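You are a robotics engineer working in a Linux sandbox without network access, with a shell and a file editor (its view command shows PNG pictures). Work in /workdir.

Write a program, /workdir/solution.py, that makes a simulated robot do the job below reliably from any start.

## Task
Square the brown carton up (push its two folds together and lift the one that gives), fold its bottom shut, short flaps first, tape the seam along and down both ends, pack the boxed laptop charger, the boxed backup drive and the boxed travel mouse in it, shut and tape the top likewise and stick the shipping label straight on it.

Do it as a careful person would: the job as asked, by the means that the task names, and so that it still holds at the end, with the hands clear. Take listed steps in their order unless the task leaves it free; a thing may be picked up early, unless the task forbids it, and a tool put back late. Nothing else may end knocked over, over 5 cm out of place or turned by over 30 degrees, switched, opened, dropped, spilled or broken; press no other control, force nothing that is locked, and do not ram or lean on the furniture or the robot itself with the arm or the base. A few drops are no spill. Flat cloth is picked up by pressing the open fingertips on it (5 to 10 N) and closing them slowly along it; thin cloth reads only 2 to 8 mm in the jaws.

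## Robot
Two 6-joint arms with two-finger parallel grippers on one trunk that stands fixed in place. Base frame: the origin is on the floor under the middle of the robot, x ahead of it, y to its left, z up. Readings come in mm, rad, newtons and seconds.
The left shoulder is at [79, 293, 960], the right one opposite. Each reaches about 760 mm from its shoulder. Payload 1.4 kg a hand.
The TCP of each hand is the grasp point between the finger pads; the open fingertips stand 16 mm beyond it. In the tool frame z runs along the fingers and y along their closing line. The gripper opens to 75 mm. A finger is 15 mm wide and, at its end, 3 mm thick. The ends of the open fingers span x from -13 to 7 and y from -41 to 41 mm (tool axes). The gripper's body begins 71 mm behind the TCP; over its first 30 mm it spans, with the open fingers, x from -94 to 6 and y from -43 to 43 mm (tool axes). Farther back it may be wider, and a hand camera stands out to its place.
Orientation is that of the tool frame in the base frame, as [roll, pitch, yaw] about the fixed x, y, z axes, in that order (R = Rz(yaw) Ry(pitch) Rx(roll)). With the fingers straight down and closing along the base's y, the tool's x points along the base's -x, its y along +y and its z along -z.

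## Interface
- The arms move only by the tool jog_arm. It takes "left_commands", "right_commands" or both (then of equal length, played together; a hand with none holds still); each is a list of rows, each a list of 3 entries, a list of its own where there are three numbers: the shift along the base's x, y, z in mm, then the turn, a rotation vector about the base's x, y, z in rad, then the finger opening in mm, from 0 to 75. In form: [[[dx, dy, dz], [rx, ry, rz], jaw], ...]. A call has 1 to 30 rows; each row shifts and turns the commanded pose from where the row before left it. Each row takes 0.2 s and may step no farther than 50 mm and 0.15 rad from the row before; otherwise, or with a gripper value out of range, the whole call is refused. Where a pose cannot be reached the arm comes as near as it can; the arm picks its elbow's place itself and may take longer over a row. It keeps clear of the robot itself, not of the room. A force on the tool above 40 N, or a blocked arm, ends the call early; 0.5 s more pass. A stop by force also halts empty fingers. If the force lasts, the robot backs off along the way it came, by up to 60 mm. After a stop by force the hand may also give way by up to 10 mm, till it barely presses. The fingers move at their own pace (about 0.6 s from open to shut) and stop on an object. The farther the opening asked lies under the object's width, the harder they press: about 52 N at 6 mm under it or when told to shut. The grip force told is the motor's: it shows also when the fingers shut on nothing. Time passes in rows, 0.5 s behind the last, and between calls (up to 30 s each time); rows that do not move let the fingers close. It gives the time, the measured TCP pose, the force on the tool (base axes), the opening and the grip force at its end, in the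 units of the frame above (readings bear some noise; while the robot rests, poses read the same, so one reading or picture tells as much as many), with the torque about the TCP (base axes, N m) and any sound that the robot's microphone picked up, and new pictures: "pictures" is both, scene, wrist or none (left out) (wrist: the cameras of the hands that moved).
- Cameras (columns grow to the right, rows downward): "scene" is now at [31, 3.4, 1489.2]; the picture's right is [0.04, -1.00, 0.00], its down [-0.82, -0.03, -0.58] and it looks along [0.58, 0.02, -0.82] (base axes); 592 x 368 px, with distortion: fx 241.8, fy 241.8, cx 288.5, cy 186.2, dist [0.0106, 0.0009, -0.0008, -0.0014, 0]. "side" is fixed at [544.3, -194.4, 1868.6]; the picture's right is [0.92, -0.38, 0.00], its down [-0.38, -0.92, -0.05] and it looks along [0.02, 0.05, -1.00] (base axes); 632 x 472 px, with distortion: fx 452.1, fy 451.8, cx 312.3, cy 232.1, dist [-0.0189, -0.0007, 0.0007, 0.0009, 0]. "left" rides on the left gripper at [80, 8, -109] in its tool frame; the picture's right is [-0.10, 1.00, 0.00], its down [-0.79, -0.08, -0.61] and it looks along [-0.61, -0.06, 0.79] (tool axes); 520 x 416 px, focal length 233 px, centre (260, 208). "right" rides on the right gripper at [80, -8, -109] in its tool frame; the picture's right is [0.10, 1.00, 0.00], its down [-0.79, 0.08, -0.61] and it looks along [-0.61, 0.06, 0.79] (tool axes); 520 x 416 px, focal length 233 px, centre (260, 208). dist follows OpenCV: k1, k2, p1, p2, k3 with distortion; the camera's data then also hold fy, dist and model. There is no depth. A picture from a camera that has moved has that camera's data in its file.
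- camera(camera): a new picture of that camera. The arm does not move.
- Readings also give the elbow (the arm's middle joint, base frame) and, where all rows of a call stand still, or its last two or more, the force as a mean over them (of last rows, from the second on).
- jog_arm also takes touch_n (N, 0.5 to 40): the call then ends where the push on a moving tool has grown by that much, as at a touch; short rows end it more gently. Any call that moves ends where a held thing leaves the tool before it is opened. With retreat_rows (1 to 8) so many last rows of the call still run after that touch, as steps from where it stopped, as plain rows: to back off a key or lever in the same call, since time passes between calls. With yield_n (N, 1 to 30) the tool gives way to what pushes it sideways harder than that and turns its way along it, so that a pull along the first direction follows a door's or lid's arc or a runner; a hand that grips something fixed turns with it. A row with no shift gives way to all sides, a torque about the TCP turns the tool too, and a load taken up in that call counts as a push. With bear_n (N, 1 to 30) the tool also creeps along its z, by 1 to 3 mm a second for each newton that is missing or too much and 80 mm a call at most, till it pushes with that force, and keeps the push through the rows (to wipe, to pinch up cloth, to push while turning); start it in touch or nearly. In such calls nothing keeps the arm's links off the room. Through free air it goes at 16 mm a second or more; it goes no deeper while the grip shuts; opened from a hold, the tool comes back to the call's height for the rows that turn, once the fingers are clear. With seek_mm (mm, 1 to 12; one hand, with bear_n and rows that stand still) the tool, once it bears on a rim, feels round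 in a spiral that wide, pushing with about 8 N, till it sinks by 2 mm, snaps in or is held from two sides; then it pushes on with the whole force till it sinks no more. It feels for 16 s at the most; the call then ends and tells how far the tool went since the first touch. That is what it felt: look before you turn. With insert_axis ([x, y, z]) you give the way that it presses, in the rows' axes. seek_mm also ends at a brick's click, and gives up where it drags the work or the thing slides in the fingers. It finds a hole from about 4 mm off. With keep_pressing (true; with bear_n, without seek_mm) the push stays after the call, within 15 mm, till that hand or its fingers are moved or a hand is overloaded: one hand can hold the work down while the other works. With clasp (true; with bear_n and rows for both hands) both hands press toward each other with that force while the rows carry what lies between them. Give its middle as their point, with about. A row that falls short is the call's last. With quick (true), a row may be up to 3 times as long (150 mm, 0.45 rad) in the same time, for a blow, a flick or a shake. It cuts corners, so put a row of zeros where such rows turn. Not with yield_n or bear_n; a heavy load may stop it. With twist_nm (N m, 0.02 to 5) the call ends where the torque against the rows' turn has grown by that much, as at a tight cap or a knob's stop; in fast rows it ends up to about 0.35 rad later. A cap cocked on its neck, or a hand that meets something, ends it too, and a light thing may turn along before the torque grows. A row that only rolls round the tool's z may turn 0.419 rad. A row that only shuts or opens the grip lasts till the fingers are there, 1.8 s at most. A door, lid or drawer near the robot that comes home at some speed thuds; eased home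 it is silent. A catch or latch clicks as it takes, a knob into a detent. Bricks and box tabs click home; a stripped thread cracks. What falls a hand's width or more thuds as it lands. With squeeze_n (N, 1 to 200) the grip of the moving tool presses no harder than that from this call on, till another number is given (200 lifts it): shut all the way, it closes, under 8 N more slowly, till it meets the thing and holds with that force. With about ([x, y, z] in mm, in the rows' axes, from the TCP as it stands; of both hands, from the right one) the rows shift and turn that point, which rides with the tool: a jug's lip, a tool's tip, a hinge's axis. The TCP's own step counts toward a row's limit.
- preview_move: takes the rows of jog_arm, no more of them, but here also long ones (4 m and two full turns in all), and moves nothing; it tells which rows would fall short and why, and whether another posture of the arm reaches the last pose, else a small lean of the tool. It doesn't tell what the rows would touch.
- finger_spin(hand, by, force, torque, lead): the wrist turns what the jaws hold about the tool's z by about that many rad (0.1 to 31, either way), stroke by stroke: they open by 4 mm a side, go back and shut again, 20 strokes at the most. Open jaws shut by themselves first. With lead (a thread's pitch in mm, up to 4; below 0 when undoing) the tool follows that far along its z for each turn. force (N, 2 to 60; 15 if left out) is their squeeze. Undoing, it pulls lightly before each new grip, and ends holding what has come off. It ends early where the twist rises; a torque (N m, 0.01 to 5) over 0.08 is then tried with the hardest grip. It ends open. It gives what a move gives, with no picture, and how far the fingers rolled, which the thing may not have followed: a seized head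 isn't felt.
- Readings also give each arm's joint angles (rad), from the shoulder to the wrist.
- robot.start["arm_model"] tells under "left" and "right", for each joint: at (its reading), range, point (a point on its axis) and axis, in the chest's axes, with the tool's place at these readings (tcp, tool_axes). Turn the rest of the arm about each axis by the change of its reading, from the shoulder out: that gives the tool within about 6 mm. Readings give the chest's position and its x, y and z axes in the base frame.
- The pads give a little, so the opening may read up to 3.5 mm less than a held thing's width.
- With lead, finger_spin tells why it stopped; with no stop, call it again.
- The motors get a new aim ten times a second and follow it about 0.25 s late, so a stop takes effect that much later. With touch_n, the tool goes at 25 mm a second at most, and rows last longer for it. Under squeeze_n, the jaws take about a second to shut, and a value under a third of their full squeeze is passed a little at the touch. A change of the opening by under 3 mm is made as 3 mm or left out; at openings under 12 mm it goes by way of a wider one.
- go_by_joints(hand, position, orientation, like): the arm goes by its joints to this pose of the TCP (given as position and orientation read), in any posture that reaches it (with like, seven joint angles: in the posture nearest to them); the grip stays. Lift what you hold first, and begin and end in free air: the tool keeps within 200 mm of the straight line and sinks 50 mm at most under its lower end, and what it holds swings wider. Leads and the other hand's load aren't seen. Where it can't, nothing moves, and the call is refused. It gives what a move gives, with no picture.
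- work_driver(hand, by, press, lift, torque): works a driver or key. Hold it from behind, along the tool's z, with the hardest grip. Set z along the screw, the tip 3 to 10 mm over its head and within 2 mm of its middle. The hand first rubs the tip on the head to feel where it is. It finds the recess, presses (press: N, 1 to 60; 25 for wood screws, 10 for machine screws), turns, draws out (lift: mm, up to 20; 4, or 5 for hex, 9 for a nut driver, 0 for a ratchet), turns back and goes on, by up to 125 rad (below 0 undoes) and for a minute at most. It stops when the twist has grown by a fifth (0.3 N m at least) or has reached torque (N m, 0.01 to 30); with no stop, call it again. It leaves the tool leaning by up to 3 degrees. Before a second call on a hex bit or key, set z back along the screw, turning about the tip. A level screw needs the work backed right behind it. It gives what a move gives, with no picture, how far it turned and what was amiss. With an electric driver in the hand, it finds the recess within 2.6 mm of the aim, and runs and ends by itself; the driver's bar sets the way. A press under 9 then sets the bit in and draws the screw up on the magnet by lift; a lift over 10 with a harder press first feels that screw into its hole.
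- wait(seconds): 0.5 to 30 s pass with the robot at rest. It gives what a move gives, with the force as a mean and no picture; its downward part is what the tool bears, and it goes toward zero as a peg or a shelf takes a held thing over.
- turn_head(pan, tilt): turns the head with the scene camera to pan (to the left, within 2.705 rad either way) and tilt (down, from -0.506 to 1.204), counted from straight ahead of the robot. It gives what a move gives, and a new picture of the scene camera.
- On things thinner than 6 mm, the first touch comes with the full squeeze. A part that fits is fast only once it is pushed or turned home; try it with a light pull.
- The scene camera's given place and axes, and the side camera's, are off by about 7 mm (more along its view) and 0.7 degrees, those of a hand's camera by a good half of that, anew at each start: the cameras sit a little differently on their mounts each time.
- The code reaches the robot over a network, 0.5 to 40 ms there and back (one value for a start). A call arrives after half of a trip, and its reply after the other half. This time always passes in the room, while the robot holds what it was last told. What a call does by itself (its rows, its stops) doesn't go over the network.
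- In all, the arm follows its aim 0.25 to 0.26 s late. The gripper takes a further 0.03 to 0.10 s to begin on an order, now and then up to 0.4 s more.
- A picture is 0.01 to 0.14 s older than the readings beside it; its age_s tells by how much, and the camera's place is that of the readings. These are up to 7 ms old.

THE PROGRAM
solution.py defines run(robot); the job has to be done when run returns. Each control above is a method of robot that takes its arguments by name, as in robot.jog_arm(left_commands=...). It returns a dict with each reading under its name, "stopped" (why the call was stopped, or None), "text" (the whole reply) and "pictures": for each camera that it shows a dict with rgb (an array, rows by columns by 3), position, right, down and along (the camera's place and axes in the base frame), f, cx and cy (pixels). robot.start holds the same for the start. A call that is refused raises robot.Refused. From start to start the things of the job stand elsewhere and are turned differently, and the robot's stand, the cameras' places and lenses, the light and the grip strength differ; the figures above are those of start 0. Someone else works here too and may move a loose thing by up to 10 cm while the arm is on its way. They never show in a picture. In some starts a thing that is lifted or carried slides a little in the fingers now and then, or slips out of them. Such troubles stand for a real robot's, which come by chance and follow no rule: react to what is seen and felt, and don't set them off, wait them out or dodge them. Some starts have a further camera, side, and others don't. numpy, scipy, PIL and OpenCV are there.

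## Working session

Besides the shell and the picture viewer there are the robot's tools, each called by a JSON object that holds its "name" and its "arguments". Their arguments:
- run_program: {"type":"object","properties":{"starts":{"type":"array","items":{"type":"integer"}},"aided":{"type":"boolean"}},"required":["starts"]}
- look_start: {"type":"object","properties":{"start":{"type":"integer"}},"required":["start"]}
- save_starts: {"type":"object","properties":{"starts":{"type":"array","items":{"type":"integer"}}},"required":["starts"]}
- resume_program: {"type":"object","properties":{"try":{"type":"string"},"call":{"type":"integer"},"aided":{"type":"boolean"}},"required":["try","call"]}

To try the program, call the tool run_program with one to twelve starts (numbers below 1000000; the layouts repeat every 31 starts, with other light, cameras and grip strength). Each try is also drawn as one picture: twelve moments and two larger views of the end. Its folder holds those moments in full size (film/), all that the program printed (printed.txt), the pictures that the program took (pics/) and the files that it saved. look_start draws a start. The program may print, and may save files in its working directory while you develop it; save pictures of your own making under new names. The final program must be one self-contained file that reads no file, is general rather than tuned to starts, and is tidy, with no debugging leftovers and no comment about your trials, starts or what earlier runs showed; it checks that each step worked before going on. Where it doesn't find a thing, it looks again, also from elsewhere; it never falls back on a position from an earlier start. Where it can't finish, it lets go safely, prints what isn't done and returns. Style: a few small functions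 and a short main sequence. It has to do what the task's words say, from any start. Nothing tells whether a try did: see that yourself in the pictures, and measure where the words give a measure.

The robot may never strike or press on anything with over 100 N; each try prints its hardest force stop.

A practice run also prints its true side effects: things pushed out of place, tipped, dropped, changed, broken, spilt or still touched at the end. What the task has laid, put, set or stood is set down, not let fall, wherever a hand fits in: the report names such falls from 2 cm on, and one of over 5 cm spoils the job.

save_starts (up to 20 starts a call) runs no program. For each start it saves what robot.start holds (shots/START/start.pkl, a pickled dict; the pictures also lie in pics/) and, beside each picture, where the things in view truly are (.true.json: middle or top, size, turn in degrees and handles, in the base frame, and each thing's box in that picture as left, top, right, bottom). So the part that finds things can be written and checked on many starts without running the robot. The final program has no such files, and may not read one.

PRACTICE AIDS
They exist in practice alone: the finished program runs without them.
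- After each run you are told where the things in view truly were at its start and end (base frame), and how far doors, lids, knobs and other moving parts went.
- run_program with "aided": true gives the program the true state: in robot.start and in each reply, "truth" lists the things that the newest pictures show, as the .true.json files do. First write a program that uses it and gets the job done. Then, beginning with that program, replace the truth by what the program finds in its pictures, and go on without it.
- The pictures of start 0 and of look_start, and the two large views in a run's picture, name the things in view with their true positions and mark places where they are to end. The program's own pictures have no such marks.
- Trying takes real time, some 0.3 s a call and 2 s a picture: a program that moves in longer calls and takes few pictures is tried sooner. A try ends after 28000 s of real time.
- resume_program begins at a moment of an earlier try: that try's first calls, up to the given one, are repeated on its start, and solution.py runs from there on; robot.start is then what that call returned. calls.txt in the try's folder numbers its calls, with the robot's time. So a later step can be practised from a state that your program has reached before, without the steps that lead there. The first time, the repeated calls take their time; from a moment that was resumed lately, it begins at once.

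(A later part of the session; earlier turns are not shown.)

{"name": "run_program", "arguments": {"starts": [17,25,100,0,14,3,22,8], "aided": true}}

```text
start 17: the program ran to its end; ended at 1480 s after 919 calls; force stops 0; side effects: none; picture: runs/131_start17/film.png
truly, at the start (base frame, mm): boxed laptop charger middle [420.0, 90.0, 757.0], turned -90.0 degrees; brown carton inside top [460.0, -198.0, 818.0], turned -72.0 degrees; boxed backup drive middle [534.0, 77.0, 752.0], turned -148.0 degrees; boxed travel mouse middle [430.0, 212.0, 758.0], turned -159.0 degrees; shipping label middle [651.0, 66.0, 815.0], turned -92.0 degrees; brown carton left bottom flap middle [412.0, -182.0, 748.0], turned to 0.0 degrees (shut 90.0, open 0.0); brown carton front bottom flap middle [418.0, -212.0, 742.0], turned to 0.0 degrees (shut 90.0, open 0.0); brown carton left wall middle [488.0, -157.0, 748.0], turned to 2.0 degrees (shut 90.0, open 0.0); brown carton back bottom flap middle [465.0, -354.0, 751.0], turned to 0.0 degrees (shut 90.0, open 0.0); brown carton back wall middle [545.0, -328.0, 751.0], turned to 178.0 degrees (shut 90.0, open 0.0); brown carton left top flap middle [564.0, -132.0, 748.0], turned to 0.0 degrees (shut 90.0, open 0.0); brown carton front top flap middle [577.0, -159.0, 742.0], turned to 0.0 degrees (shut 90.0, open 0.0); brown carton back top flap middle [624.0, -302.0, 751.0], turned to 0.0 degrees (shut 90.0, open 0.0)
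truly, at the end (base frame, mm): brown carton middle [529.0, -115.0, 787.0], turned -48.0 degrees; shipping label middle [458.0, -176.0, 835.0], turned -138.0 degrees
truly, parts that move: brown carton left bottom flap turns from 90 (shut) to 0 (open) degrees: 0 at the start, 0 to 92.3 on the way, 89.7 at the end; brown carton front bottom flap turns from 90 (shut) to 0 (open) degrees: 0 at the start, -8.2 to 90.3 on the way, 90 at the end; brown carton left wall turns from 90 (shut) to 0 (open) degrees: 2 at the start, 2 to 135 on the way, 89.9 at the end; brown carton back bottom flap turns from 90 (shut) to 0 (open) degrees: 0 at the start, -24.9 to 90.3 on the way, 90 at the end; brown carton back wall turns from 90 (shut) to 0 (open) degrees: 178 at the start, 45 to 178 on the way, 90.1 at the end; brown carton left top flap turns from 90 (shut) to 0 (open) degrees: 0 at the start, 0 to 90.6 on the way, 89.8 at the end; brown carton front top flap turns from 90 (shut) to 0 (open) degrees: 0 at the start, -28.1 to 90.3 on the way, 90.1 at the end; brown carton back top flap turns from 90 (shut) to 0 (open) degrees: 0 at the start, -7.6 to 90.3 on the way, 90.2 at the end

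start 25: the program ran to its end; ended at 1494 s after 919 calls; force stops 0; side effects: none; picture: runs/131_start25/film.png
truly, at the start (base frame, mm): boxed laptop charger middle [453.0, 49.0, 757.0], turned -1.0 degrees; brown carton inside top [529.0, -184.0, 818.0], turned -115.0 degrees; boxed backup drive middle [630.0, 90.0, 752.0], turned -29.0 degrees; boxed travel mouse middle [487.0, 214.0, 758.0], turned -118.0 degrees; shipping label middle [753.0, 65.0, 815.0], turned -94.0 degrees; brown carton front bottom flap middle [489.0, -166.0, 742.0], turned to 0.0 degrees (shut 90.0, open 0.0); brown carton left bottom flap middle [505.0, -140.0, 748.0], turned to 0.0 degrees (shut 90.0, open 0.0); brown carton back bottom flap middle [426.0, -302.0, 751.0], turned to 0.0 degrees (shut 90.0, open 0.0); brown carton right bottom flap middle [417.0, -331.0, 744.0], turned to -0.0 degrees (shut 90.0, open 0.0); brown carton left wall middle [578.0, -174.0, 748.0], turned to 2.0 degrees (shut 90.0, open 0.0); brown carton back wall middle [502.0, -337.0, 751.0], turned to 178.0 degrees (shut 90.0, open 0.0); brown carton left top flap middle [650.0, -207.0, 748.0], turned to 0.0 degrees (shut 90.0, open 0.0); brown carton front top flap middle [641.0, -236.0, 742.0], turned to 0.0 degrees (shut 90.0, open 0.0); brown carton back top flap middle [578.0, -372.0, 751.0], turned to 0.0 degrees (shut 90.0, open 0.0)
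truly, at the end (base frame, mm): brown carton middle [532.0, -110.0, 787.0], turned -47.0 degrees; shipping label middle [460.0, -173.0, 835.0], turned -137.0 degrees
truly, parts that move: brown carton front bottom flap turns from 90 (shut) to 0 (open) degrees: 0 at the start, -6.6 to 90.3 on the way, 90 at the end; brown carton left bottom flap turns from 90 (shut) to 0 (open) degrees: 0 at the start, 0 to 90 on the way, 89.7 at the end; brown carton back bottom flap turns from 90 (shut) to 0 (open) degrees: 0 at the start, -24.3 to 90.3 on the way, 90 at the end; brown carton right bottom flap turns from 90 (shut) to 0 (open) degrees: -0 at the start, -0 to 93.5 on the way, 89.7 at the end; brown carton left wall turns from 90 (shut) to 0 (open) degrees: 2 at the start, 2 to 135 on the way, 89.9 at the end; brown carton back wall turns from 90 (shut) to 0 (open) degrees: 178 at the start, 45 to 178 on the way, 90.1 at the end; brown carton left top flap turns from 90 (shut) to 0 (open) degrees: 0 at the start, 0 to 93.4 on the way, 89.9 at the end; brown carton front top flap turns from 90 (shut) to 0 (open) degrees: 0 at the start, -27.6 to 90.3 on the way, 90.2 at the end

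start 100: the program ran to its end; ended at 551 s after 328 calls; force stops 0; side effects: carton back bottom is still touched; carton front bottom is still touched; ct gun is still touched; picture: runs/131_start100/film.png
truly, at the start (base frame, mm): brown carton middle [408.0, -149.0, 742.0], turned -79.0 degrees; boxed laptop charger middle [348.0, 95.0, 757.0], turned -79.0 degrees; brown carton inside top [369.0, -156.0, 818.0], turned -79.0 degrees; boxed backup drive middle [454.0, 88.0, 752.0], turned -91.0 degrees; boxed travel mouse middle [418.0, 230.0, 758.0], turned -144.0 degrees; shipping label middle [581.0, 83.0, 815.0], turned -72.0 degrees; brown carton left bottom flap middle [324.0, -135.0, 748.0], turned to 0.0 degrees (shut 90.0, open 0.0); brown carton left wall middle [402.0, -119.0, 748.0], turned to 2.0 degrees (shut 90.0, open 0.0); brown carton front bottom flap middle [326.0, -165.0, 742.0], turned to 0.0 degrees (shut 90.0, open 0.0); brown carton back bottom flap middle [355.0, -312.0, 751.0], turned to 0.0 degrees (shut 90.0, open 0.0); brown carton back wall middle [437.0, -295.0, 751.0], turned to 178.0 degrees (shut 90.0, open 0.0); brown carton left top flap middle [480.0, -103.0, 748.0], turned to 0.0 degrees (shut 90.0, open 0.0); brown carton front top flap middle [490.0, -132.0, 742.0], turned to 0.0 degrees (shut 90.0, open 0.0); brown carton back top flap middle [520.0, -279.0, 751.0], turned to 0.0 degrees (shut 90.0, open 0.0); label feeder middle [606.0, 91.0, 777.0], turned -72.0 degrees; red tape gun middle [472.0, -542.0, 769.0], turned -5.0 degrees
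truly, at the end (base frame, mm): brown carton middle [411.0, -220.0, 861.0], turned -48.0 degrees; boxed laptop charger middle [348.0, 95.0, 757.0], turned -79.0 degrees; brown carton inside top [468.0, -168.0, 901.0], turned -48.0 degrees; boxed backup drive middle [454.0, 88.0, 752.0], turned -91.0 degrees; boxed travel mouse middle [418.0, 230.0, 758.0], turned -144.0 degrees; shipping label middle [581.0, 83.0, 815.0], turned -72.0 degrees; brown carton left bottom flap middle [422.0, -117.0, 903.0], turned to 90.0 degrees (shut 90.0, open 0.0); brown carton left wall middle [396.0, -89.0, 861.0], turned to 90.0 degrees (shut 90.0, open 0.0); brown carton front bottom flap middle [439.0, -194.0, 907.0], turned to 90.3 degrees (shut 90.0, open 0.0); brown carton back bottom flap middle [496.0, -142.0, 907.0], turned to 90.3 degrees (shut 90.0, open 0.0); red tape gun middle [594.0, -327.0, 1014.0], turned 129.0 degrees; brown carton back wall middle [525.0, -117.0, 861.0], turned to 90.0 degrees (shut 90.0, open 0.0); brown carton right bottom flap middle [514.0, -219.0, 903.0], turned to 90.0 degrees (shut 90.0, open 0.0); brown carton left top flap middle [396.0, -89.0, 782.0], turned to 0.2 degrees (shut 90.0, open 0.0); brown carton front top flap middle [411.0, -220.0, 778.0], turned to 0.6 degrees (shut 90.0, open 0.0); label feeder middle [606.0, 91.0, 777.0], turned -72.0 degrees
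truly, parts that move: brown carton left bottom flap turns from 90 (shut) to 0 (open) degrees: 0 at the start, 0 to 92.6 on the way, 90 at the end; brown carton left wall turns from 90 (shut) to 0 (open) degrees: 2 at the start, 2 to 135 on the way, 90 at the end; brown carton front bottom flap turns from 90 (shut) to 0 (open) degrees: 0 at the start, -14.9 to 90.3 on the way, 90.3 at the end; brown carton back bottom flap turns from 90 (shut) to 0 (open) degrees: 0 at the start, -24.7 to 90.3 on the way, 90.3 at the end; brown carton back wall turns from 90 (shut) to 0 (open) degrees: 178 at the start, 45 to 178 on the way, 90 at the end; brown carton left top flap turns from 90 (shut) to 0 (open) degrees: 0 at the start, 0 to 3 on the way, 0.2 at the end; brown carton front top flap turns from 90 (shut) to 0 (open) degrees: 0 at the start, -5.6 to 4.7 on the way, 0.6 at the end; brown carton back top flap turns from 90 (shut) to 0 (open) degrees: 0 at the start, -0.5 to 1.9 on the way, 0.6 at the end

start 0: the program ran to its end; ended at 1287 s after 769 calls; force stops 0; side effects: carton back top is still touched; carton front top is still touched; picture: runs/131_start0/film.png
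truly, at the start (base frame, mm): brown carton middle [526.0, -158.0, 742.0], turned -86.0 degrees; boxed laptop charger middle [401.0, 106.0, 757.0], turned 69.0 degrees; brown carton inside top [486.0, -161.0, 818.0], turned -86.0 degrees; boxed backup drive middle [509.0, 51.0, 752.0], turned 73.0 degrees; boxed travel mouse middle [490.0, 237.0, 758.0], turned 179.0 degrees; shipping label middle [607.0, 66.0, 815.0], turned -94.0 degrees; brown carton left bottom flap middle [444.0, -134.0, 748.0], turned to 0.0 degrees (shut 90.0, open 0.0); brown carton front bottom flap middle [442.0, -165.0, 742.0], turned to 0.0 degrees (shut 90.0, open 0.0); brown carton back bottom flap middle [454.0, -314.0, 751.0], turned to 0.0 degrees (shut 90.0, open 0.0); brown carton left wall middle [523.0, -128.0, 748.0], turned to 2.0 degrees (shut 90.0, open 0.0); label feeder middle [633.0, 64.0, 777.0], turned -94.0 degrees; brown carton back wall middle [537.0, -308.0, 751.0], turned to 178.0 degrees (shut 90.0, open 0.0); brown carton left top flap middle [603.0, -122.0, 748.0], turned to 0.0 degrees (shut 90.0, open 0.0); brown carton front top flap middle [609.0, -152.0, 742.0], turned to 0.0 degrees (shut 90.0, open 0.0); brown carton back top flap middle [621.0, -301.0, 751.0], turned to 0.0 degrees (shut 90.0, open 0.0)
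truly, at the end (base frame, mm): brown carton middle [531.0, -114.0, 787.0], turned -48.0 degrees; boxed laptop charger middle [448.0, -193.0, 764.0], turned 131.0 degrees; boxed backup drive middle [498.0, -145.0, 759.0], turned 133.0 degrees; boxed travel mouse middle [505.0, -141.0, 789.0], turned 133.0 degrees; shipping label middle [607.0, 66.0, 815.0], turned -94.0 degrees; brown carton left top flap middle [428.0, -115.0, 829.0], turned to 89.7 degrees (shut 90.0, open 0.0); brown carton left wall middle [402.0, -87.0, 787.0], turned to 89.9 degrees (shut 90.0, open 0.0); brown carton front top flap middle [502.0, -140.0, 833.0], turned to 89.5 degrees (shut 90.0, open 0.0); brown carton back top flap middle [445.0, -192.0, 833.0], turned to 89.7 degrees (shut 90.0, open 0.0); brown carton back wall middle [417.0, -217.0, 787.0], turned to 90.1 degrees (shut 90.0, open 0.0); brown carton right top flap middle [520.0, -216.0, 829.0], turned to 89.7 degrees (shut 90.0, open 0.0); red tape gun middle [414.0, -720.0, 769.0], turned 38.0 degrees; brown carton right bottom flap middle [520.0, -216.0, 745.0], turned to 89.7 degrees (shut 90.0, open 0.0); brown carton right wall middle [546.0, -245.0, 787.0], turned to 89.9 degrees (shut 90.0, open 0.0); label feeder middle [633.0, 64.0, 777.0], turned -94.0 degrees
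truly, parts that move: brown carton left bottom flap turns from 90 (shut) to 0 (open) degrees: 0 at the start, 0 to 94 on the way, 89.7 at the end; brown carton front bottom flap turns from 90 (shut) to 0 (open) degrees: 0 at the start, -16.1 to 90.3 on the way, 90 at the end; brown carton back bottom flap turns from 90 (shut) to 0 (open) degrees: 0 at the start, -24.6 to 90.3 on the way, 90 at the end; brown carton left wall turns from 90 (shut) to 0 (open) degrees: 2 at the start, 2 to 135 on the way, 89.9 at the end; brown carton back wall turns from 90 (shut) to 0 (open) degrees: 178 at the start, 45 to 178 on the way, 90.1 at the end; brown carton left top flap turns from 90 (shut) to 0 (open) degrees: 0 at the start, 0 to 91.9 on the way, 89.7 at the end; brown carton front top flap turns from 90 (shut) to 0 (open) degrees: 0 at the start, -25.5 to 90.3 on the way, 89.5 at the end; brown carton back top flap turns from 90 (shut) to 0 (open) degrees: 0 at the start, -7.9 to 90.3 on the way, 89.7 at the end

start 14: the program ran to its end; ended at 481 s after 280 calls; force stops 0; side effects: carton left bottom is still touched; picture: runs/131_start14/film.png
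truly, at the start (base frame, mm): brown carton middle [484.0, -190.0, 742.0], turned -74.0 degrees; boxed laptop charger middle [393.0, 28.0, 757.0], turned 89.0 degrees; brown carton inside top [446.0, -200.0, 818.0], turned -74.0 degrees; boxed backup drive middle [477.0, 105.0, 752.0], turned -92.0 degrees; boxed travel mouse middle [433.0, 233.0, 758.0], turned -145.0 degrees; shipping label middle [626.0, 91.0, 815.0], turned -52.0 degrees; brown carton left bottom flap middle [399.0, -182.0, 748.0], turned to 0.0 degrees (shut 90.0, open 0.0); brown carton front bottom flap middle [404.0, -212.0, 742.0], turned to 0.0 degrees (shut 90.0, open 0.0); brown carton left wall middle [476.0, -161.0, 748.0], turned to 2.0 degrees (shut 90.0, open 0.0); brown carton back bottom flap middle [444.0, -357.0, 751.0], turned to 0.0 degrees (shut 90.0, open 0.0); brown carton left top flap middle [553.0, -139.0, 748.0], turned to 0.0 degrees (shut 90.0, open 0.0); brown carton front top flap middle [565.0, -167.0, 742.0], turned to 0.0 degrees (shut 90.0, open 0.0); brown carton back wall middle [525.0, -334.0, 751.0], turned to 178.0 degrees (shut 90.0, open 0.0); brown carton back top flap middle [606.0, -311.0, 751.0], turned to 0.0 degrees (shut 90.0, open 0.0); label feeder middle [647.0, 107.0, 777.0], turned -52.0 degrees
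truly, at the end (base frame, mm): brown carton middle [386.0, -259.0, 862.0], turned -63.0 degrees; boxed laptop charger middle [378.0, 71.0, 757.0], turned 78.0 degrees; brown carton inside top [454.0, -223.0, 901.0], turned -63.0 degrees; boxed backup drive middle [476.0, 110.0, 752.0], turned -96.0 degrees; boxed travel mouse middle [433.0, 233.0, 758.0], turned -145.0 degrees; shipping label middle [626.0, 91.0, 815.0], turned -52.0 degrees; brown carton front bottom flap middle [385.0, -259.0, 945.0], turned to -0.5 degrees (shut 90.0, open 0.0); brown carton left bottom flap middle [412.0, -147.0, 941.0], turned to -2.2 degrees (shut 90.0, open 0.0); brown carton left wall middle [412.0, -149.0, 861.0], turned to 73.4 degrees (shut 90.0, open 0.0); brown carton back bottom flap middle [539.0, -227.0, 945.0], turned to -4.9 degrees (shut 90.0, open 0.0); brown carton back wall middle [536.0, -229.0, 862.0], turned to 106.6 degrees (shut 90.0, open 0.0); brown carton right bottom flap middle [509.0, -338.0, 942.0], turned to 1.4 degrees (shut 90.0, open 0.0); brown carton left top flap middle [413.0, -150.0, 782.0], turned to 1.4 degrees (shut 90.0, open 0.0); brown carton front top flap middle [385.0, -259.0, 778.0], turned to -0.5 degrees (shut 90.0, open 0.0); brown carton right wall middle [509.0, -339.0, 862.0], turned to 73.4 degrees (shut 90.0, open 0.0); brown carton back top flap middle [536.0, -229.0, 778.0], turned to 0.5 degrees (shut 90.0, open 0.0)
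truly, parts that move: brown carton left bottom flap turns from 90 (shut) to 0 (open) degrees: 0 at the start, -2.8 to 9.6 on the way, -2.2 at the end; brown carton front bottom flap turns from 90 (shut) to 0 (open) degrees: 0 at the start, -6.8 to 0 on the way, -0.5 at the end; brown carton left wall turns from 90 (shut) to 0 (open) degrees: 2 at the start, 2 to 135 on the way, 73.4 at the end; brown carton back bottom flap turns from 90 (shut) to 0 (open) degrees: 0 at the start, -24.3 to 2.1 on the way, -4.9 at the end; brown carton left top flap turns from 90 (shut) to 0 (open) degrees: 0 at the start, 0 to 2.3 on the way, 1.4 at the end; brown carton front top flap turns from 90 (shut) to 0 (open) degrees: 0 at the start, -1.1 to 5.6 on the way, -0.5 at the end; brown carton back wall turns from 90 (shut) to 0 (open) degrees: 178 at the start, 45 to 178 on the way, 106.6 at the end; brown carton back top flap turns from 90 (shut) to 0 (open) degrees: 0 at the start, 0 to 0.6 on the way, 0.5 at the end

start 3: the program ran to its end; ended at 1516 s after 934 calls; force stops 0; side effects: none; picture: runs/131_start3/film.png
truly, at the start (base frame, mm): brown carton middle [465.0, -90.0, 742.0], turned -64.0 degrees; boxed laptop charger middle [390.0, 225.0, 757.0], turned -94.0 degrees; brown carton inside top [429.0, -108.0, 818.0], turned -64.0 degrees; boxed backup drive middle [496.0, 177.0, 752.0], turned 17.0 degrees; boxed travel mouse middle [379.0, 362.0, 758.0], turned 103.0 degrees; shipping label middle [614.0, 184.0, 815.0], turned -84.0 degrees; brown carton left bottom flap middle [380.0, -98.0, 748.0], turned to 0.0 degrees (shut 90.0, open 0.0); brown carton front bottom flap middle [390.0, -127.0, 742.0], turned to 0.0 degrees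 (shut 90.0, open 0.0); brown carton left wall middle [452.0, -63.0, 748.0], turned to 2.0 degrees (shut 90.0, open 0.0); label feeder middle [639.0, 187.0, 777.0], turned -84.0 degrees; brown carton back bottom flap middle [456.0, -262.0, 751.0], turned to 0.0 degrees (shut 90.0, open 0.0); brown carton left top flap middle [523.0, -28.0, 748.0], turned to 0.0 degrees (shut 90.0, open 0.0); brown carton front top flap middle [540.0, -53.0, 742.0], turned to 0.0 degrees (shut 90.0, open 0.0); brown carton back wall middle [531.0, -225.0, 751.0], turned to 178.0 degrees (shut 90.0, open 0.0); brown carton back top flap middle [606.0, -188.0, 751.0], turned to 0.0 degrees (shut 90.0, open 0.0)
truly, at the end (base frame, mm): brown carton middle [521.0, -110.0, 787.0], turned -49.0 degrees; shipping label middle [441.0, -160.0, 835.0], turned -140.0 degrees
truly, parts that move: brown carton left bottom flap turns from 90 (shut) to 0 (open) degrees: 0 at the start, 0 to 91 on the way, 89.7 at the end; brown carton front bottom flap turns from 90 (shut) to 0 (open) degrees: 0 at the start, -8.3 to 90.3 on the way, 90 at the end; brown carton left wall turns from 90 (shut) to 0 (open) degrees: 2 at the start, 2 to 135 on the way, 89.9 at the end; brown carton back bottom flap turns from 90 (shut) to 0 (open) degrees: 0 at the start, -23.2 to 90.3 on the way, 90 at the end; brown carton left top flap turns from 90 (shut) to 0 (open) degrees: 0 at the start, -0.3 to 90 on the way, 89.8 at the end; brown carton front top flap turns from 90 (shut) to 0 (open) degrees: 0 at the start, -16.1 to 90.3 on the way, 90.2 at the end; brown carton back wall turns from 90 (shut) to 0 (open) degrees: 178 at the start, 45 to 178 on the way, 90.1 at the end; brown carton back top flap turns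 from 90 (shut) to 0 (open) degrees: 0 at the start, -7.3 to 90.3 on the way, 90.2 at the end

start 22: the program ran to its end; ended at 1727 s after 907 calls; force stops 0; side effects: staff tee was pushed out of place; picture: runs/131_start22/film.png
truly, at the start (base frame, mm): boxed laptop charger middle [501.0, 95.0, 757.0], turned -127.0 degrees; brown carton inside top [394.0, -63.0, 818.0], turned -136.0 degrees; boxed backup drive middle [570.0, 31.0, 752.0], turned 54.0 degrees; boxed travel mouse middle [585.0, 184.0, 758.0], turned -29.0 degrees; shipping label middle [639.0, -45.0, 815.0], turned -135.0 degrees; brown carton back bottom flap middle [255.0, -134.0, 751.0], turned to 0.0 degrees (shut 90.0, open 0.0); brown carton back wall middle [313.0, -195.0, 751.0], turned to 178.0 degrees (shut 90.0, open 0.0); brown carton right bottom flap middle [236.0, -158.0, 744.0], turned to -0.0 degrees (shut 90.0, open 0.0); brown carton back top flap middle [371.0, -256.0, 751.0], turned to 0.0 degrees (shut 90.0, open 0.0); brown carton front bottom flap middle [364.0, -31.0, 742.0], turned to 0.0 degrees (shut 90.0, open 0.0); brown carton left bottom flap middle [388.0, -13.0, 748.0], turned to 0.0 degrees (shut 90.0, open 0.0); brown carton left wall middle [443.0, -71.0, 748.0], turned to 2.0 degrees (shut 90.0, open 0.0); brown carton front top flap middle [479.0, -152.0, 742.0], turned to 0.0 degrees (shut 90.0, open 0.0); brown carton left top flap middle [498.0, -129.0, 748.0], turned to 0.0 degrees (shut 90.0, open 0.0); label feeder middle [658.0, -63.0, 777.0], turned -135.0 degrees; carton leaflet middle [634.0, -379.0, 873.0], turned -140.0 degrees
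truly, at the end (base frame, mm): brown carton middle [305.0, -168.0, 742.0], turned -92.0 degrees; boxed laptop charger middle [449.0, 147.0, 757.0], turned -122.0 degrees; brown carton inside top [266.0, -166.0, 818.0], turned -92.0 degrees; boxed backup drive middle [511.0, 141.0, 752.0], turned 59.0 degrees; boxed travel mouse middle [575.0, 203.0, 758.0], turned -28.0 degrees; shipping label middle [585.0, 116.0, 815.0], turned -149.0 degrees
truly, parts that move: brown carton back bottom flap turns from 90 (shut) to 0 (open) degrees: 0 at the start, 0 to 0 on the way, 0 at the end; brown carton back wall turns from 90 (shut) to 0 (open) degrees: 178 at the start, 178 to 178 on the way, 178 at the end; brown carton right bottom flap turns from 90 (shut) to 0 (open) degrees: -0 at the start, -0 to -0 on the way, -0 at the end; brown carton back top flap turns from 90 (shut) to 0 (open) degrees: 0 at the start, 0 to 0 on the way, 0 at the end; brown carton front bottom flap turns from 90 (shut) to 0 (open) degrees: 0 at the start, 0 to 0 on the way, 0 at the end; brown carton left bottom flap turns from 90 (shut) to 0 (open) degrees: 0 at the start, 0 to 0 on the way, 0 at the end; brown carton left wall turns from 90 (shut) to 0 (open) degrees: 2 at the start, 2 to 2 on the way, 2 at the end; brown carton front top flap turns from 90 (shut) to 0 (open) degrees: 0 at the start, 0 to 0 on the way, 0 at the end

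start 8: the program ran to its end; ended at 426 s after 245 calls; force stops 0; side effects: carton left bottom is still touched; picture: runs/131_start8/film.png
truly, at the start (base frame, mm): boxed laptop charger middle [416.0, 116.0, 757.0], turned -70.0 degrees; brown carton inside top [428.0, -145.0, 818.0], turned -101.0 degrees; boxed backup drive middle [539.0, 38.0, 752.0], turned 152.0 degrees; boxed travel mouse middle [456.0, 250.0, 758.0], turned -77.0 degrees; shipping label middle [672.0, 68.0, 815.0], turned -84.0 degrees; brown carton back bottom flap middle [355.0, -283.0, 751.0], turned to 0.0 degrees (shut 90.0, open 0.0); brown carton front bottom flap middle [385.0, -136.0, 742.0], turned to 0.0 degrees (shut 90.0, open 0.0); brown carton left bottom flap middle [395.0, -107.0, 748.0], turned to 0.0 degrees (shut 90.0, open 0.0); brown carton back wall middle [437.0, -300.0, 751.0], turned to 178.0 degrees (shut 90.0, open 0.0); brown carton left wall middle [473.0, -123.0, 748.0], turned to 2.0 degrees (shut 90.0, open 0.0); brown carton back top flap middle [520.0, -316.0, 751.0], turned to 0.0 degrees (shut 90.0, open 0.0); brown carton front top flap middle [549.0, -169.0, 742.0], turned to 0.0 degrees (shut 90.0, open 0.0); brown carton left top flap middle [551.0, -139.0, 748.0], turned to 0.0 degrees (shut 90.0, open 0.0)
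truly, at the end (base frame, mm): brown carton middle [409.0, -266.0, 862.0], turned -49.0 degrees; boxed laptop charger middle [414.0, 121.0, 757.0], turned -71.0 degrees; brown carton inside top [467.0, -215.0, 901.0], turned -49.0 degrees; boxed backup drive middle [539.0, 38.0, 752.0], turned 152.0 degrees; boxed travel mouse middle [456.0, 250.0, 758.0], turned -77.0 degrees; shipping label middle [672.0, 68.0, 815.0], turned -84.0 degrees; brown carton front bottom flap middle [409.0, -266.0, 945.0], turned to -0.4 degrees (shut 90.0, open 0.0); brown carton left bottom flap middle [408.0, -152.0, 941.0], turned to -2.1 degrees (shut 90.0, open 0.0); brown carton left wall middle [409.0, -153.0, 861.0], turned to 73.3 degrees (shut 90.0, open 0.0); brown carton back bottom flap middle [551.0, -198.0, 945.0], turned to -5.5 degrees (shut 90.0, open 0.0); brown carton back wall middle [548.0, -201.0, 862.0], turned to 106.7 degrees (shut 90.0, open 0.0); brown carton left top flap middle [409.0, -154.0, 782.0], turned to 1.3 degrees (shut 90.0, open 0.0); brown carton front top flap middle [409.0, -266.0, 778.0], turned to 0.1 degrees (shut 90.0, open 0.0); brown carton right bottom flap middle [549.0, -314.0, 942.0], turned to 0.7 degrees (shut 90.0, open 0.0); brown carton right wall middle [549.0, -314.0, 862.0], turned to 73.3 degrees (shut 90.0, open 0.0); brown carton back top flap middle [548.0, -201.0, 778.0], turned to 0.7 degrees (shut 90.0, open 0.0)
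truly, parts that move: brown carton back bottom flap turns from 90 (shut) to 0 (open) degrees: 0 at the start, -24.3 to 1.1 on the way, -5.5 at the end; brown carton front bottom flap turns from 90 (shut) to 0 (open) degrees: 0 at the start, -6.2 to 0.6 on the way, -0.4 at the end; brown carton left bottom flap turns from 90 (shut) to 0 (open) degrees: 0 at the start, -3.8 to 10.7 on the way, -2.1 at the end; brown carton back wall turns from 90 (shut) to 0 (open) degrees: 178 at the start, 45 to 178 on the way, 106.7 at the end; brown carton left wall turns from 90 (shut) to 0 (open) degrees: 2 at the start, 2 to 135 on the way, 73.3 at the end; brown carton back top flap turns from 90 (shut) to 0 (open) degrees: 0 at the start, 0 to 0.8 on the way, 0.7 at the end; brown carton front top flap turns from 90 (shut) to 0 (open) degrees: 0 at the start, -0.9 to 12.6 on the way, 0.1 at the end; brown carton left top flap turns from 90 (shut) to 0 (open) degrees: 0 at the start, 0 to 1.5 on the way, 1.3 at the end
```

```bash
cd /workdir; tools/sm 131 "FAILED|RETRY|TROUBLE|ANCHOR|RELOC|SHORT" 200 | awk '/^==/{n=0} {n++; if(n<=9) print}'
```

```text
== 131_start0 9 fold the long top flaps call 759 t 1270.1
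 TROUBLE stopped in row 8 (left hand): the held thing left the tool; the commanded pose is now the measured o [] [array([418, 102, 838])]
 # RETRY mouse stopped in row 8 (left hand): the held thing left the tool; the commanded pose is now the measured one
 TROUBLE stopped in row 4 (right hand): the held thing left the tool; the commanded pose is now the measured [] [array([361, -682, 879])]
FAILED Trouble('stopped in row 4 (right hand): the held thing left the tool; the commanded pose is now the measured one') [('steps', 139), ('tape_seam', 1781), ('move', 678), ('play', 27), ('play', 75
== 131_start100 4 fold the long bottom flaps call 298 t 507.0
FAILED Trouble('the roller has left its track') [('steps', 139), ('tape_seam', 1795), ('to', 1735)]
== 131_start14 3 fold the short bottom flaps call 272 t 470.7
 # RETRY carton the carton does not give
FAILED Trouble('the flap is not in the fingers') [('steps', 139), ('shut_long_flaps', 1674), ('crease_far_flap', 1629), ('pinch_flap', 1482)]
== 131_start17 12 put the tape gun back call 919 t 1480.1
 # RELOCATE [649.2 62.1 -92.9] [155. 245. -88.9]
== 131_start22 0 find the things call 61 t 129.4
 # RETRY carton the flat carton does not come to its place
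 # RETRY carton the flat carton does not come to its place
 # RETRY carton the flat carton does not come to its place
 # RETRY carton the flat carton does not come to its place
 # RETRY carton the flat carton does not come to its place
FAILED Trouble('the flat carton does not come to its place') [('steps', 139), ('square_up', 1359), ('persist', 1106), ('open_fold', 1352), ('slide_flat', 1252)]
== 131_start25 12 put the tape gun back call 919 t 1494.3
== 131_start3 12 put the tape gun back call 934 t 1516.3
== 131_start8 3 fold the short bottom flaps call 236 t 414.0
FAILED Trouble('the flap is not in the fingers') [('steps', 139), ('shut_long_flaps', 1674), ('crease_far_flap', 1629), ('pinch_flap', 1482)]
```

```bash
cd /workdir && tools/seg 131_start8 "done 2" "MARK 3" 130 | grep -v "^go:\|withdraw"
```

```text
 > done 2 [398 -200 861] yaw -48 tilt 90 bbf=-5.4 lw=71.3 
MARK 2 stand it bottom up call 165 t 318.4
 # ease left 14 (-49, 50, 0)
 # fit glance carton 0.44 [469. -172.5 131.2 -18.9 -4.8 0.2 -0.1 -5.6] ERR along -3 across -1.9 yaw -0.2
pinch_fla:1480 328 l [346 -142 972] e [-3 3 0] [0 1 1] F [-1 2 -1] g30 
pinch_fla:1481 330 l [346 -143 972] e [-3 2 0] [0 0 0] F [-1 0 1] g2 
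pinch_fla:1483 330 l [346 -143 972] e [-3 2 0] [0 0 0] F [-1 0 7] g2 
draw_to:1570 334 l [353 -100 972] e [1 -4 0] [-1 0 1] F [1 -2 2] g2 
crease_ri:1581 336 l [345 -99 970] e [2 -1 -1] [0 -1 0] F [0 0 1] g2 
 # fit glance carton 0.19 [464.3 -176.5 99.4 -10.4 8.8 2. -10.7 -1.9] ERR along -13 across 8.2 yaw -4.1
 # ease right 20 (64, 60, 45)
 # fit glance carton 0.19 [459.4 -171.6 99.5 -10.4 7.2 -1.5 -11.8 -4.2] ERR along -6.9 across 4.3 yaw -4.1
press_fla:1547 345 r [429 -273 963] e [0 0 -2] [0 0 0] F [2 -2 0] g0 
follow:692 347 r [427 -250 958] e [1 -1 -3] [0 -1 1] F [2 -4 0] g0 
follow:692 348 r [436 -236 948] e [12 -6 2] [-1 -3 1] F [2 -5 2] g0 
follow:692 349 r [439 -223 927] e [18 -7 3] [-1 -5 1] F [4 -6 8] g0 
follow:692 350 r [444 -221 911] e [22 -7 6] [-1 -5 0] F [5 -6 12] g0 
 > right [366 -170 859] yaw -77 tilt 86 bbf=-5.4 fbf=-3.6 ftf=12.6 lw=135 rbf=7.2 rtf=-6.9 
crease_ri:1587 352 r [438 -263 976] e [5 -1 1] [-1 -1 -1] F [-1 0 -1] g0 
draw_to:1570 360 l [337 -176 973] e [-2 -1 1] [0 0 -1] F [-1 1 0] g2 
 > free [396 -230 861] yaw -45 tilt 90 bbf=-5.4 
 # ease right 14 (-44, 65, 5)
 # fit glance carton 0.60 [456.2 -183.6 135.3 -2.8 -2.6 43.3 -1.1 -4.7] ERR along -4.1 across -1 yaw -0.1
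pinch_fla:1480 375 r [458 -297 966] e [0 0 1] [-1 0 -1] F [0 0 -1] g30 
pinch_fla:1481 377 r [459 -296 965] e [0 0 0] [-1 0 0] F [-2 0 1] g2 
pinch_fla:1483 378 r [458 -296 965] e [0 0 0] [-1 0 0] F [0 0 8] g2 
shut_shor:1601 379 r [455 -300 965] e [0 0 1] [-1 0 0] F [0 1 13] g2 
 # ease left 20 (-48, 50, -90)
 # fit glance carton 0.40 [457.7 -182.4 135.1 -4.1 -1.4 45.6 -7.2 -5.3] ERR along -4 across -2.2 yaw 0.3
press_fla:1547 388 l [342 -130 965] e [0 0 0] [0 0 0] F [-1 2 0] g0 
follow:692 389 l [365 -150 962] e [3 0 1] [0 -1 1] F [-3 3 0] g0 
follow:692 391 l [375 -158 942] e [1 6 -4] [2 0 1] F [-1 4 0] g0 
follow:692 392 l [381 -157 911] e [-4 14 -12] [4 1 1] F [-2 3 0] g0 
follow:692 393 l [381 -159 895] e [-6 10 -10] [3 1 0] F [0 1 1] g0 
 > left [396 -231 861] yaw -44 tilt 89 bbf=-5.4 fbf=-5.4 lw=36.2 
 # ease right 2 (42, 70, 0)
 # fit glance carton 0.24 [451. -189.8 128. 2.1 84.8 39.7 -0.2 6.9] ERR along 53.2 across 6.1 yaw -3.0
press_fla:1547 405 r [472 -265 951] e [1 0 -4] [1 1 1] F [2 0 0] g74 
follow:692 406 r [456 -253 937] e [-8 2 -7] [1 3 0] F [1 1 1] g74 
follow:692 408 r [456 -246 927] e [-7 3 -5] [1 2 0] F [1 1 0] g74 
follow:692 409 r [455 -243 915] e [-5 3 -4] [1 2 1] F [0 0 0] g74 
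follow:692 410 r [456 -244 901] e [-3 0 -2] [1 1 0] F [0 0 1] g74 
 > right [393 -261 862] yaw -57 tilt 90 bbf=-5.5 lbf=-3.8 lw=70.9 
 > covered [409 -267 862] yaw -49 tilt 90 bbf=-5.5 lbf=-2.1 lw=73.3 
 > done 3 [409 -267 862] yaw -49 tilt 90 bbf=-5.5 lbf=-2.1 lw=73.3 
MARK 3 fold the short bottom flaps call 236 t 414.0
```

```bash
cd /workdir && for s in 14 17 25 0 3 100; do echo == $s; tools/seg 131_start$s "done 2" "MARK 3" 120 | grep  "> done 2\|> right\|> free\|> left\|fit" | head -8 | cut -c1-125; done
```

```text
== 14
 > done 2 [393 -198 861] yaw -49 tilt 90 bbf=-4.8 lw=72.4 
 # fit glance carton 0.43 [463.5 -175.2 130.5 -16.7 -4.4 0.3 0.2 -5.1] ERR along -7.3 across -4.9 yaw -0.3
 # fit glance carton 0.16 [460.7 -177.8 103.8 -11.6 7.2 0.4 -17.3 1.7] ERR along -16.8 across 6.4 yaw 0.5
 # fit glance carton 0.17 [456.9 -169.8 107.1 -14.3 5.5 -5.8 -17.6 5. ] ERR along -8.4 across 4.1 yaw 3.8
 > right [368 -165 860] yaw -77 tilt 85 bbf=-4.8 fbf=-3 ftf=5.6 ltf=1.6 lw=135 rbf=6.4 rtf=-2.1 
 > free [395 -220 861] yaw -53 tilt 90 bbf=-4.8 
 # fit glance carton 0.53 [460.1 -186.5 127.5 -2.7 -1.4 41. -1.7 -4.2] ERR along -7.4 across -4.3 yaw 0.1
 # fit glance carton 0.46 [462.2 -186.4 127.3 -3.3 -1.7 51.5 -8.6 -4.7] ERR along -8.3 across -5.4 yaw 0.2
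== 17
 > done 2 [398 -203 861] yaw -48 tilt 90 bbf=-3.6 lw=71.9 
 # fit glance carton 0.42 [467.7 -173.8 131.6 -18.1 -2.6 -0.4 -0.3 -4. ] ERR along -1.5 across -1.7 yaw -0.2
 # fit glance carton 0.36 [446.6 -171.2 103.2 -10.8 0.4 -0.2 -7.8 -5.5] ERR along -1.1 across -2.7 yaw -0.4
 # fit glance carton 0.42 [446.6 -172.1 103.6 -10.9 0.7 -0.9 -6.6 -4.2] ERR along -1.7 across -1.8 yaw 0.1
 > right [373 -172 863] yaw -76 tilt 90 bbf=-4.3 fbf=-8.2 lw=87.4 rbf=87.1 
 > free [403 -220 861] yaw -49 tilt 90 bbf=-4.6 rbf=42.8 
 # fit glance carton 0.60 [466.2 -180.2 131.3 -7.2 0.2 41.9 -0.2 -4.8] ERR along -1.2 across -2.8 yaw 0.1
 # fit glance carton 0.39 [464.5 -184.2 131. -7.2 0. 44.2 -7.1 -4. ] ERR along -2.8 across -2.4 yaw -0.2
== 25
 > done 2 [395 -202 861] yaw -48 tilt 90 bbf=-4.7 lw=71.1 
 # fit glance carton 0.43 [460.8 -173.9 131.3 -18.4 -4.8 -0.1 0.1 -5. ] ERR along 0.2 across -4.7 yaw -0.9
 # fit glance carton 0.15 [448.1 -175.5 102.7 -13.3 -7.2 -3.5 -10.4 -2.2] ERR along -0.4 across -7.2 yaw -1.4
 # fit glance carton 0.19 [449.1 -174.4 103.6 -15.7 -11.7 -4.6 -12.1 1.3] ERR along 1 across -5.9 yaw -0.4
 > right [380 -173 861] yaw -75 tilt 87 bbf=-4.8 fbf=-5.3 lw=87.4 rbf=87.8 
 > free [409 -224 861] yaw -49 tilt 90 bbf=-5.2 rbf=43.2 
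 # fit glance carton 0.66 [468.9 -184.7 131. -7.7 -0.9 40.8 0.2 -4.6] ERR along 1 across -5.2 yaw -0.4
 # fit glance carton 0.40 [467.2 -190.1 131. -7.7 -1.3 44.3 -7.4 -2.5] ERR along -1.6 across -4.5 yaw -0.4
== 0
 > done 2 [398 -209 861] yaw -49 tilt 90 bbf=-2.5 lw=73.8 
 # fit glance carton 0.44 [466.5 -177.2 130.7 -15.8 -2.2 0.2 -0.2 -2.8] ERR along 0.1 across -1.9 yaw -0.1
 # fit glance carton 0.35 [444.6 -176. 102.5 -9.8 0.4 -1.3 -8.8 -4.6] ERR along -0.6 across -2.1 yaw -0.3
 # fit glance carton 0.46 [443.7 -176.1 102.9 -11.1 0. -0.5 -7.9 -4.7] ERR along -0.4 across -3 yaw 0.1
 > right [372 -176 863] yaw -76 tilt 90 bbf=-2.7 fbf=-7.7 lw=87.4 rbf=87.6 
 > free [406 -215 861] yaw -48 tilt 90 bbf=-3.1 rbf=43.5 
 # fit glance carton 0.65 [466. -172.2 131.9 -5.7 -0.5 46.4 -0.1 -2.9] ERR along 1.1 across -3 yaw 0.3
 # fit glance carton 0.44 [468.3 -174.1 131.4 -6.1 -1.5 43.8 -7.2 -3.2] ERR along -1.1 across -2.6 yaw 0.2
== 3
 > done 2 [386 -202 861] yaw -49 tilt 90 bbf=-4.4 lw=72.2 
 # fit glance carton 0.38 [459.7 -172.4 130.9 -17.7 -3.6 0. 0.1 -5.3] ERR along -2.8 across 1.1 yaw 0.5
 # fit glance carton 0.32 [441.7 -176. 103.5 -10.8 -0. -2.3 -6.2 -3.3] ERR along -1.3 across 1.4 yaw 1.0
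 # fit glance carton 0.37 [440.4 -175.6 103.2 -12. -0.4 -1.8 -8.5 -4.3] ERR along -0.3 across 0.8 yaw 0.5
 > right [365 -175 863] yaw -76 tilt 89 bbf=-4.5 fbf=-7 ftf=-1.7 lw=87.3 rbf=84.1 
 > free [404 -217 861] yaw -49 tilt 90 bbf=-5.1 rbf=41.3 
 # fit glance carton 0.57 [471.6 -177.1 131.8 -6.3 -2.5 43. -0.4 -5.2] ERR along -3.7 across 0.9 yaw 0.4
 # fit glance carton 0.40 [473.4 -176.3 131. -7.8 -1.8 41. -7.2 -6.1] ERR along -3 across -0 yaw 0.4
== 100
 > done 2 [399 -205 861] yaw -47 tilt 90 bbf=-4 lw=71.9 
 # fit glance carton 0.39 [468. -175.1 132.3 -17.9 -2. -0.6 -0.3 -4.6] ERR along -2 across -1.8 yaw -0.2
 # fit glance carton 0.17 [455. -167.2 103.6 -12.7 3.5 -4.3 -10.8 2.3] ERR along -4 across -3.5 yaw -0.7
 # fit glance carton 0.17 [450.9 -165.2 103.3 -14.6 2.1 -7.1 -9.2 -0.2] ERR along -1.2 across -6.6 yaw -0.8
 > right [381 -165 860] yaw -75 tilt 84 bbf=-4 fbf=-3.5 ftf=4.5 lw=90.8 rbf=89.9 
 > free [406 -231 861] yaw -48 tilt 90 bbf=-4.5 rbf=44.4 
 # fit glance carton 0.56 [468.1 -189.4 131.6 -6.1 0.4 39.8 -0.4 -3.5] ERR along -1.2 across -2.3 yaw 0.1
 # fit glance carton 0.48 [470.6 -191.2 131. -6.8 -0.3 45. -7.1 -4.6] ERR along -2.8 across -2.4 yaw -0.2
```

```bash
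cd /workdir && ls && wc -l src/*.py && ls runs | tail -12
```

```text
__pycache__
backup
build
pics
runs
shots
solution.py
src
start0
tools
v
  152 src/10_base.py
  337 src/20_sight.py
   84 src/30_things.py
  197 src/40_arms.py
  153 src/45_plan.py
  183 src/50_survey.py
   67 src/60_gun.py
   79 src/61_slide.py
  156 src/62_square.py
  268 src/64_flaps.py
  138 src/66_tape.py
   69 src/68_turn.py
  109 src/70_pack.py
   97 src/72_label.py
   29 src/90_main.py
 2118 total
128_start100
129_start100
130_start1
130_start100
131_start0
131_start100
131_start14
131_start17
131_start22
131_start25
131_start3
131_start8
```

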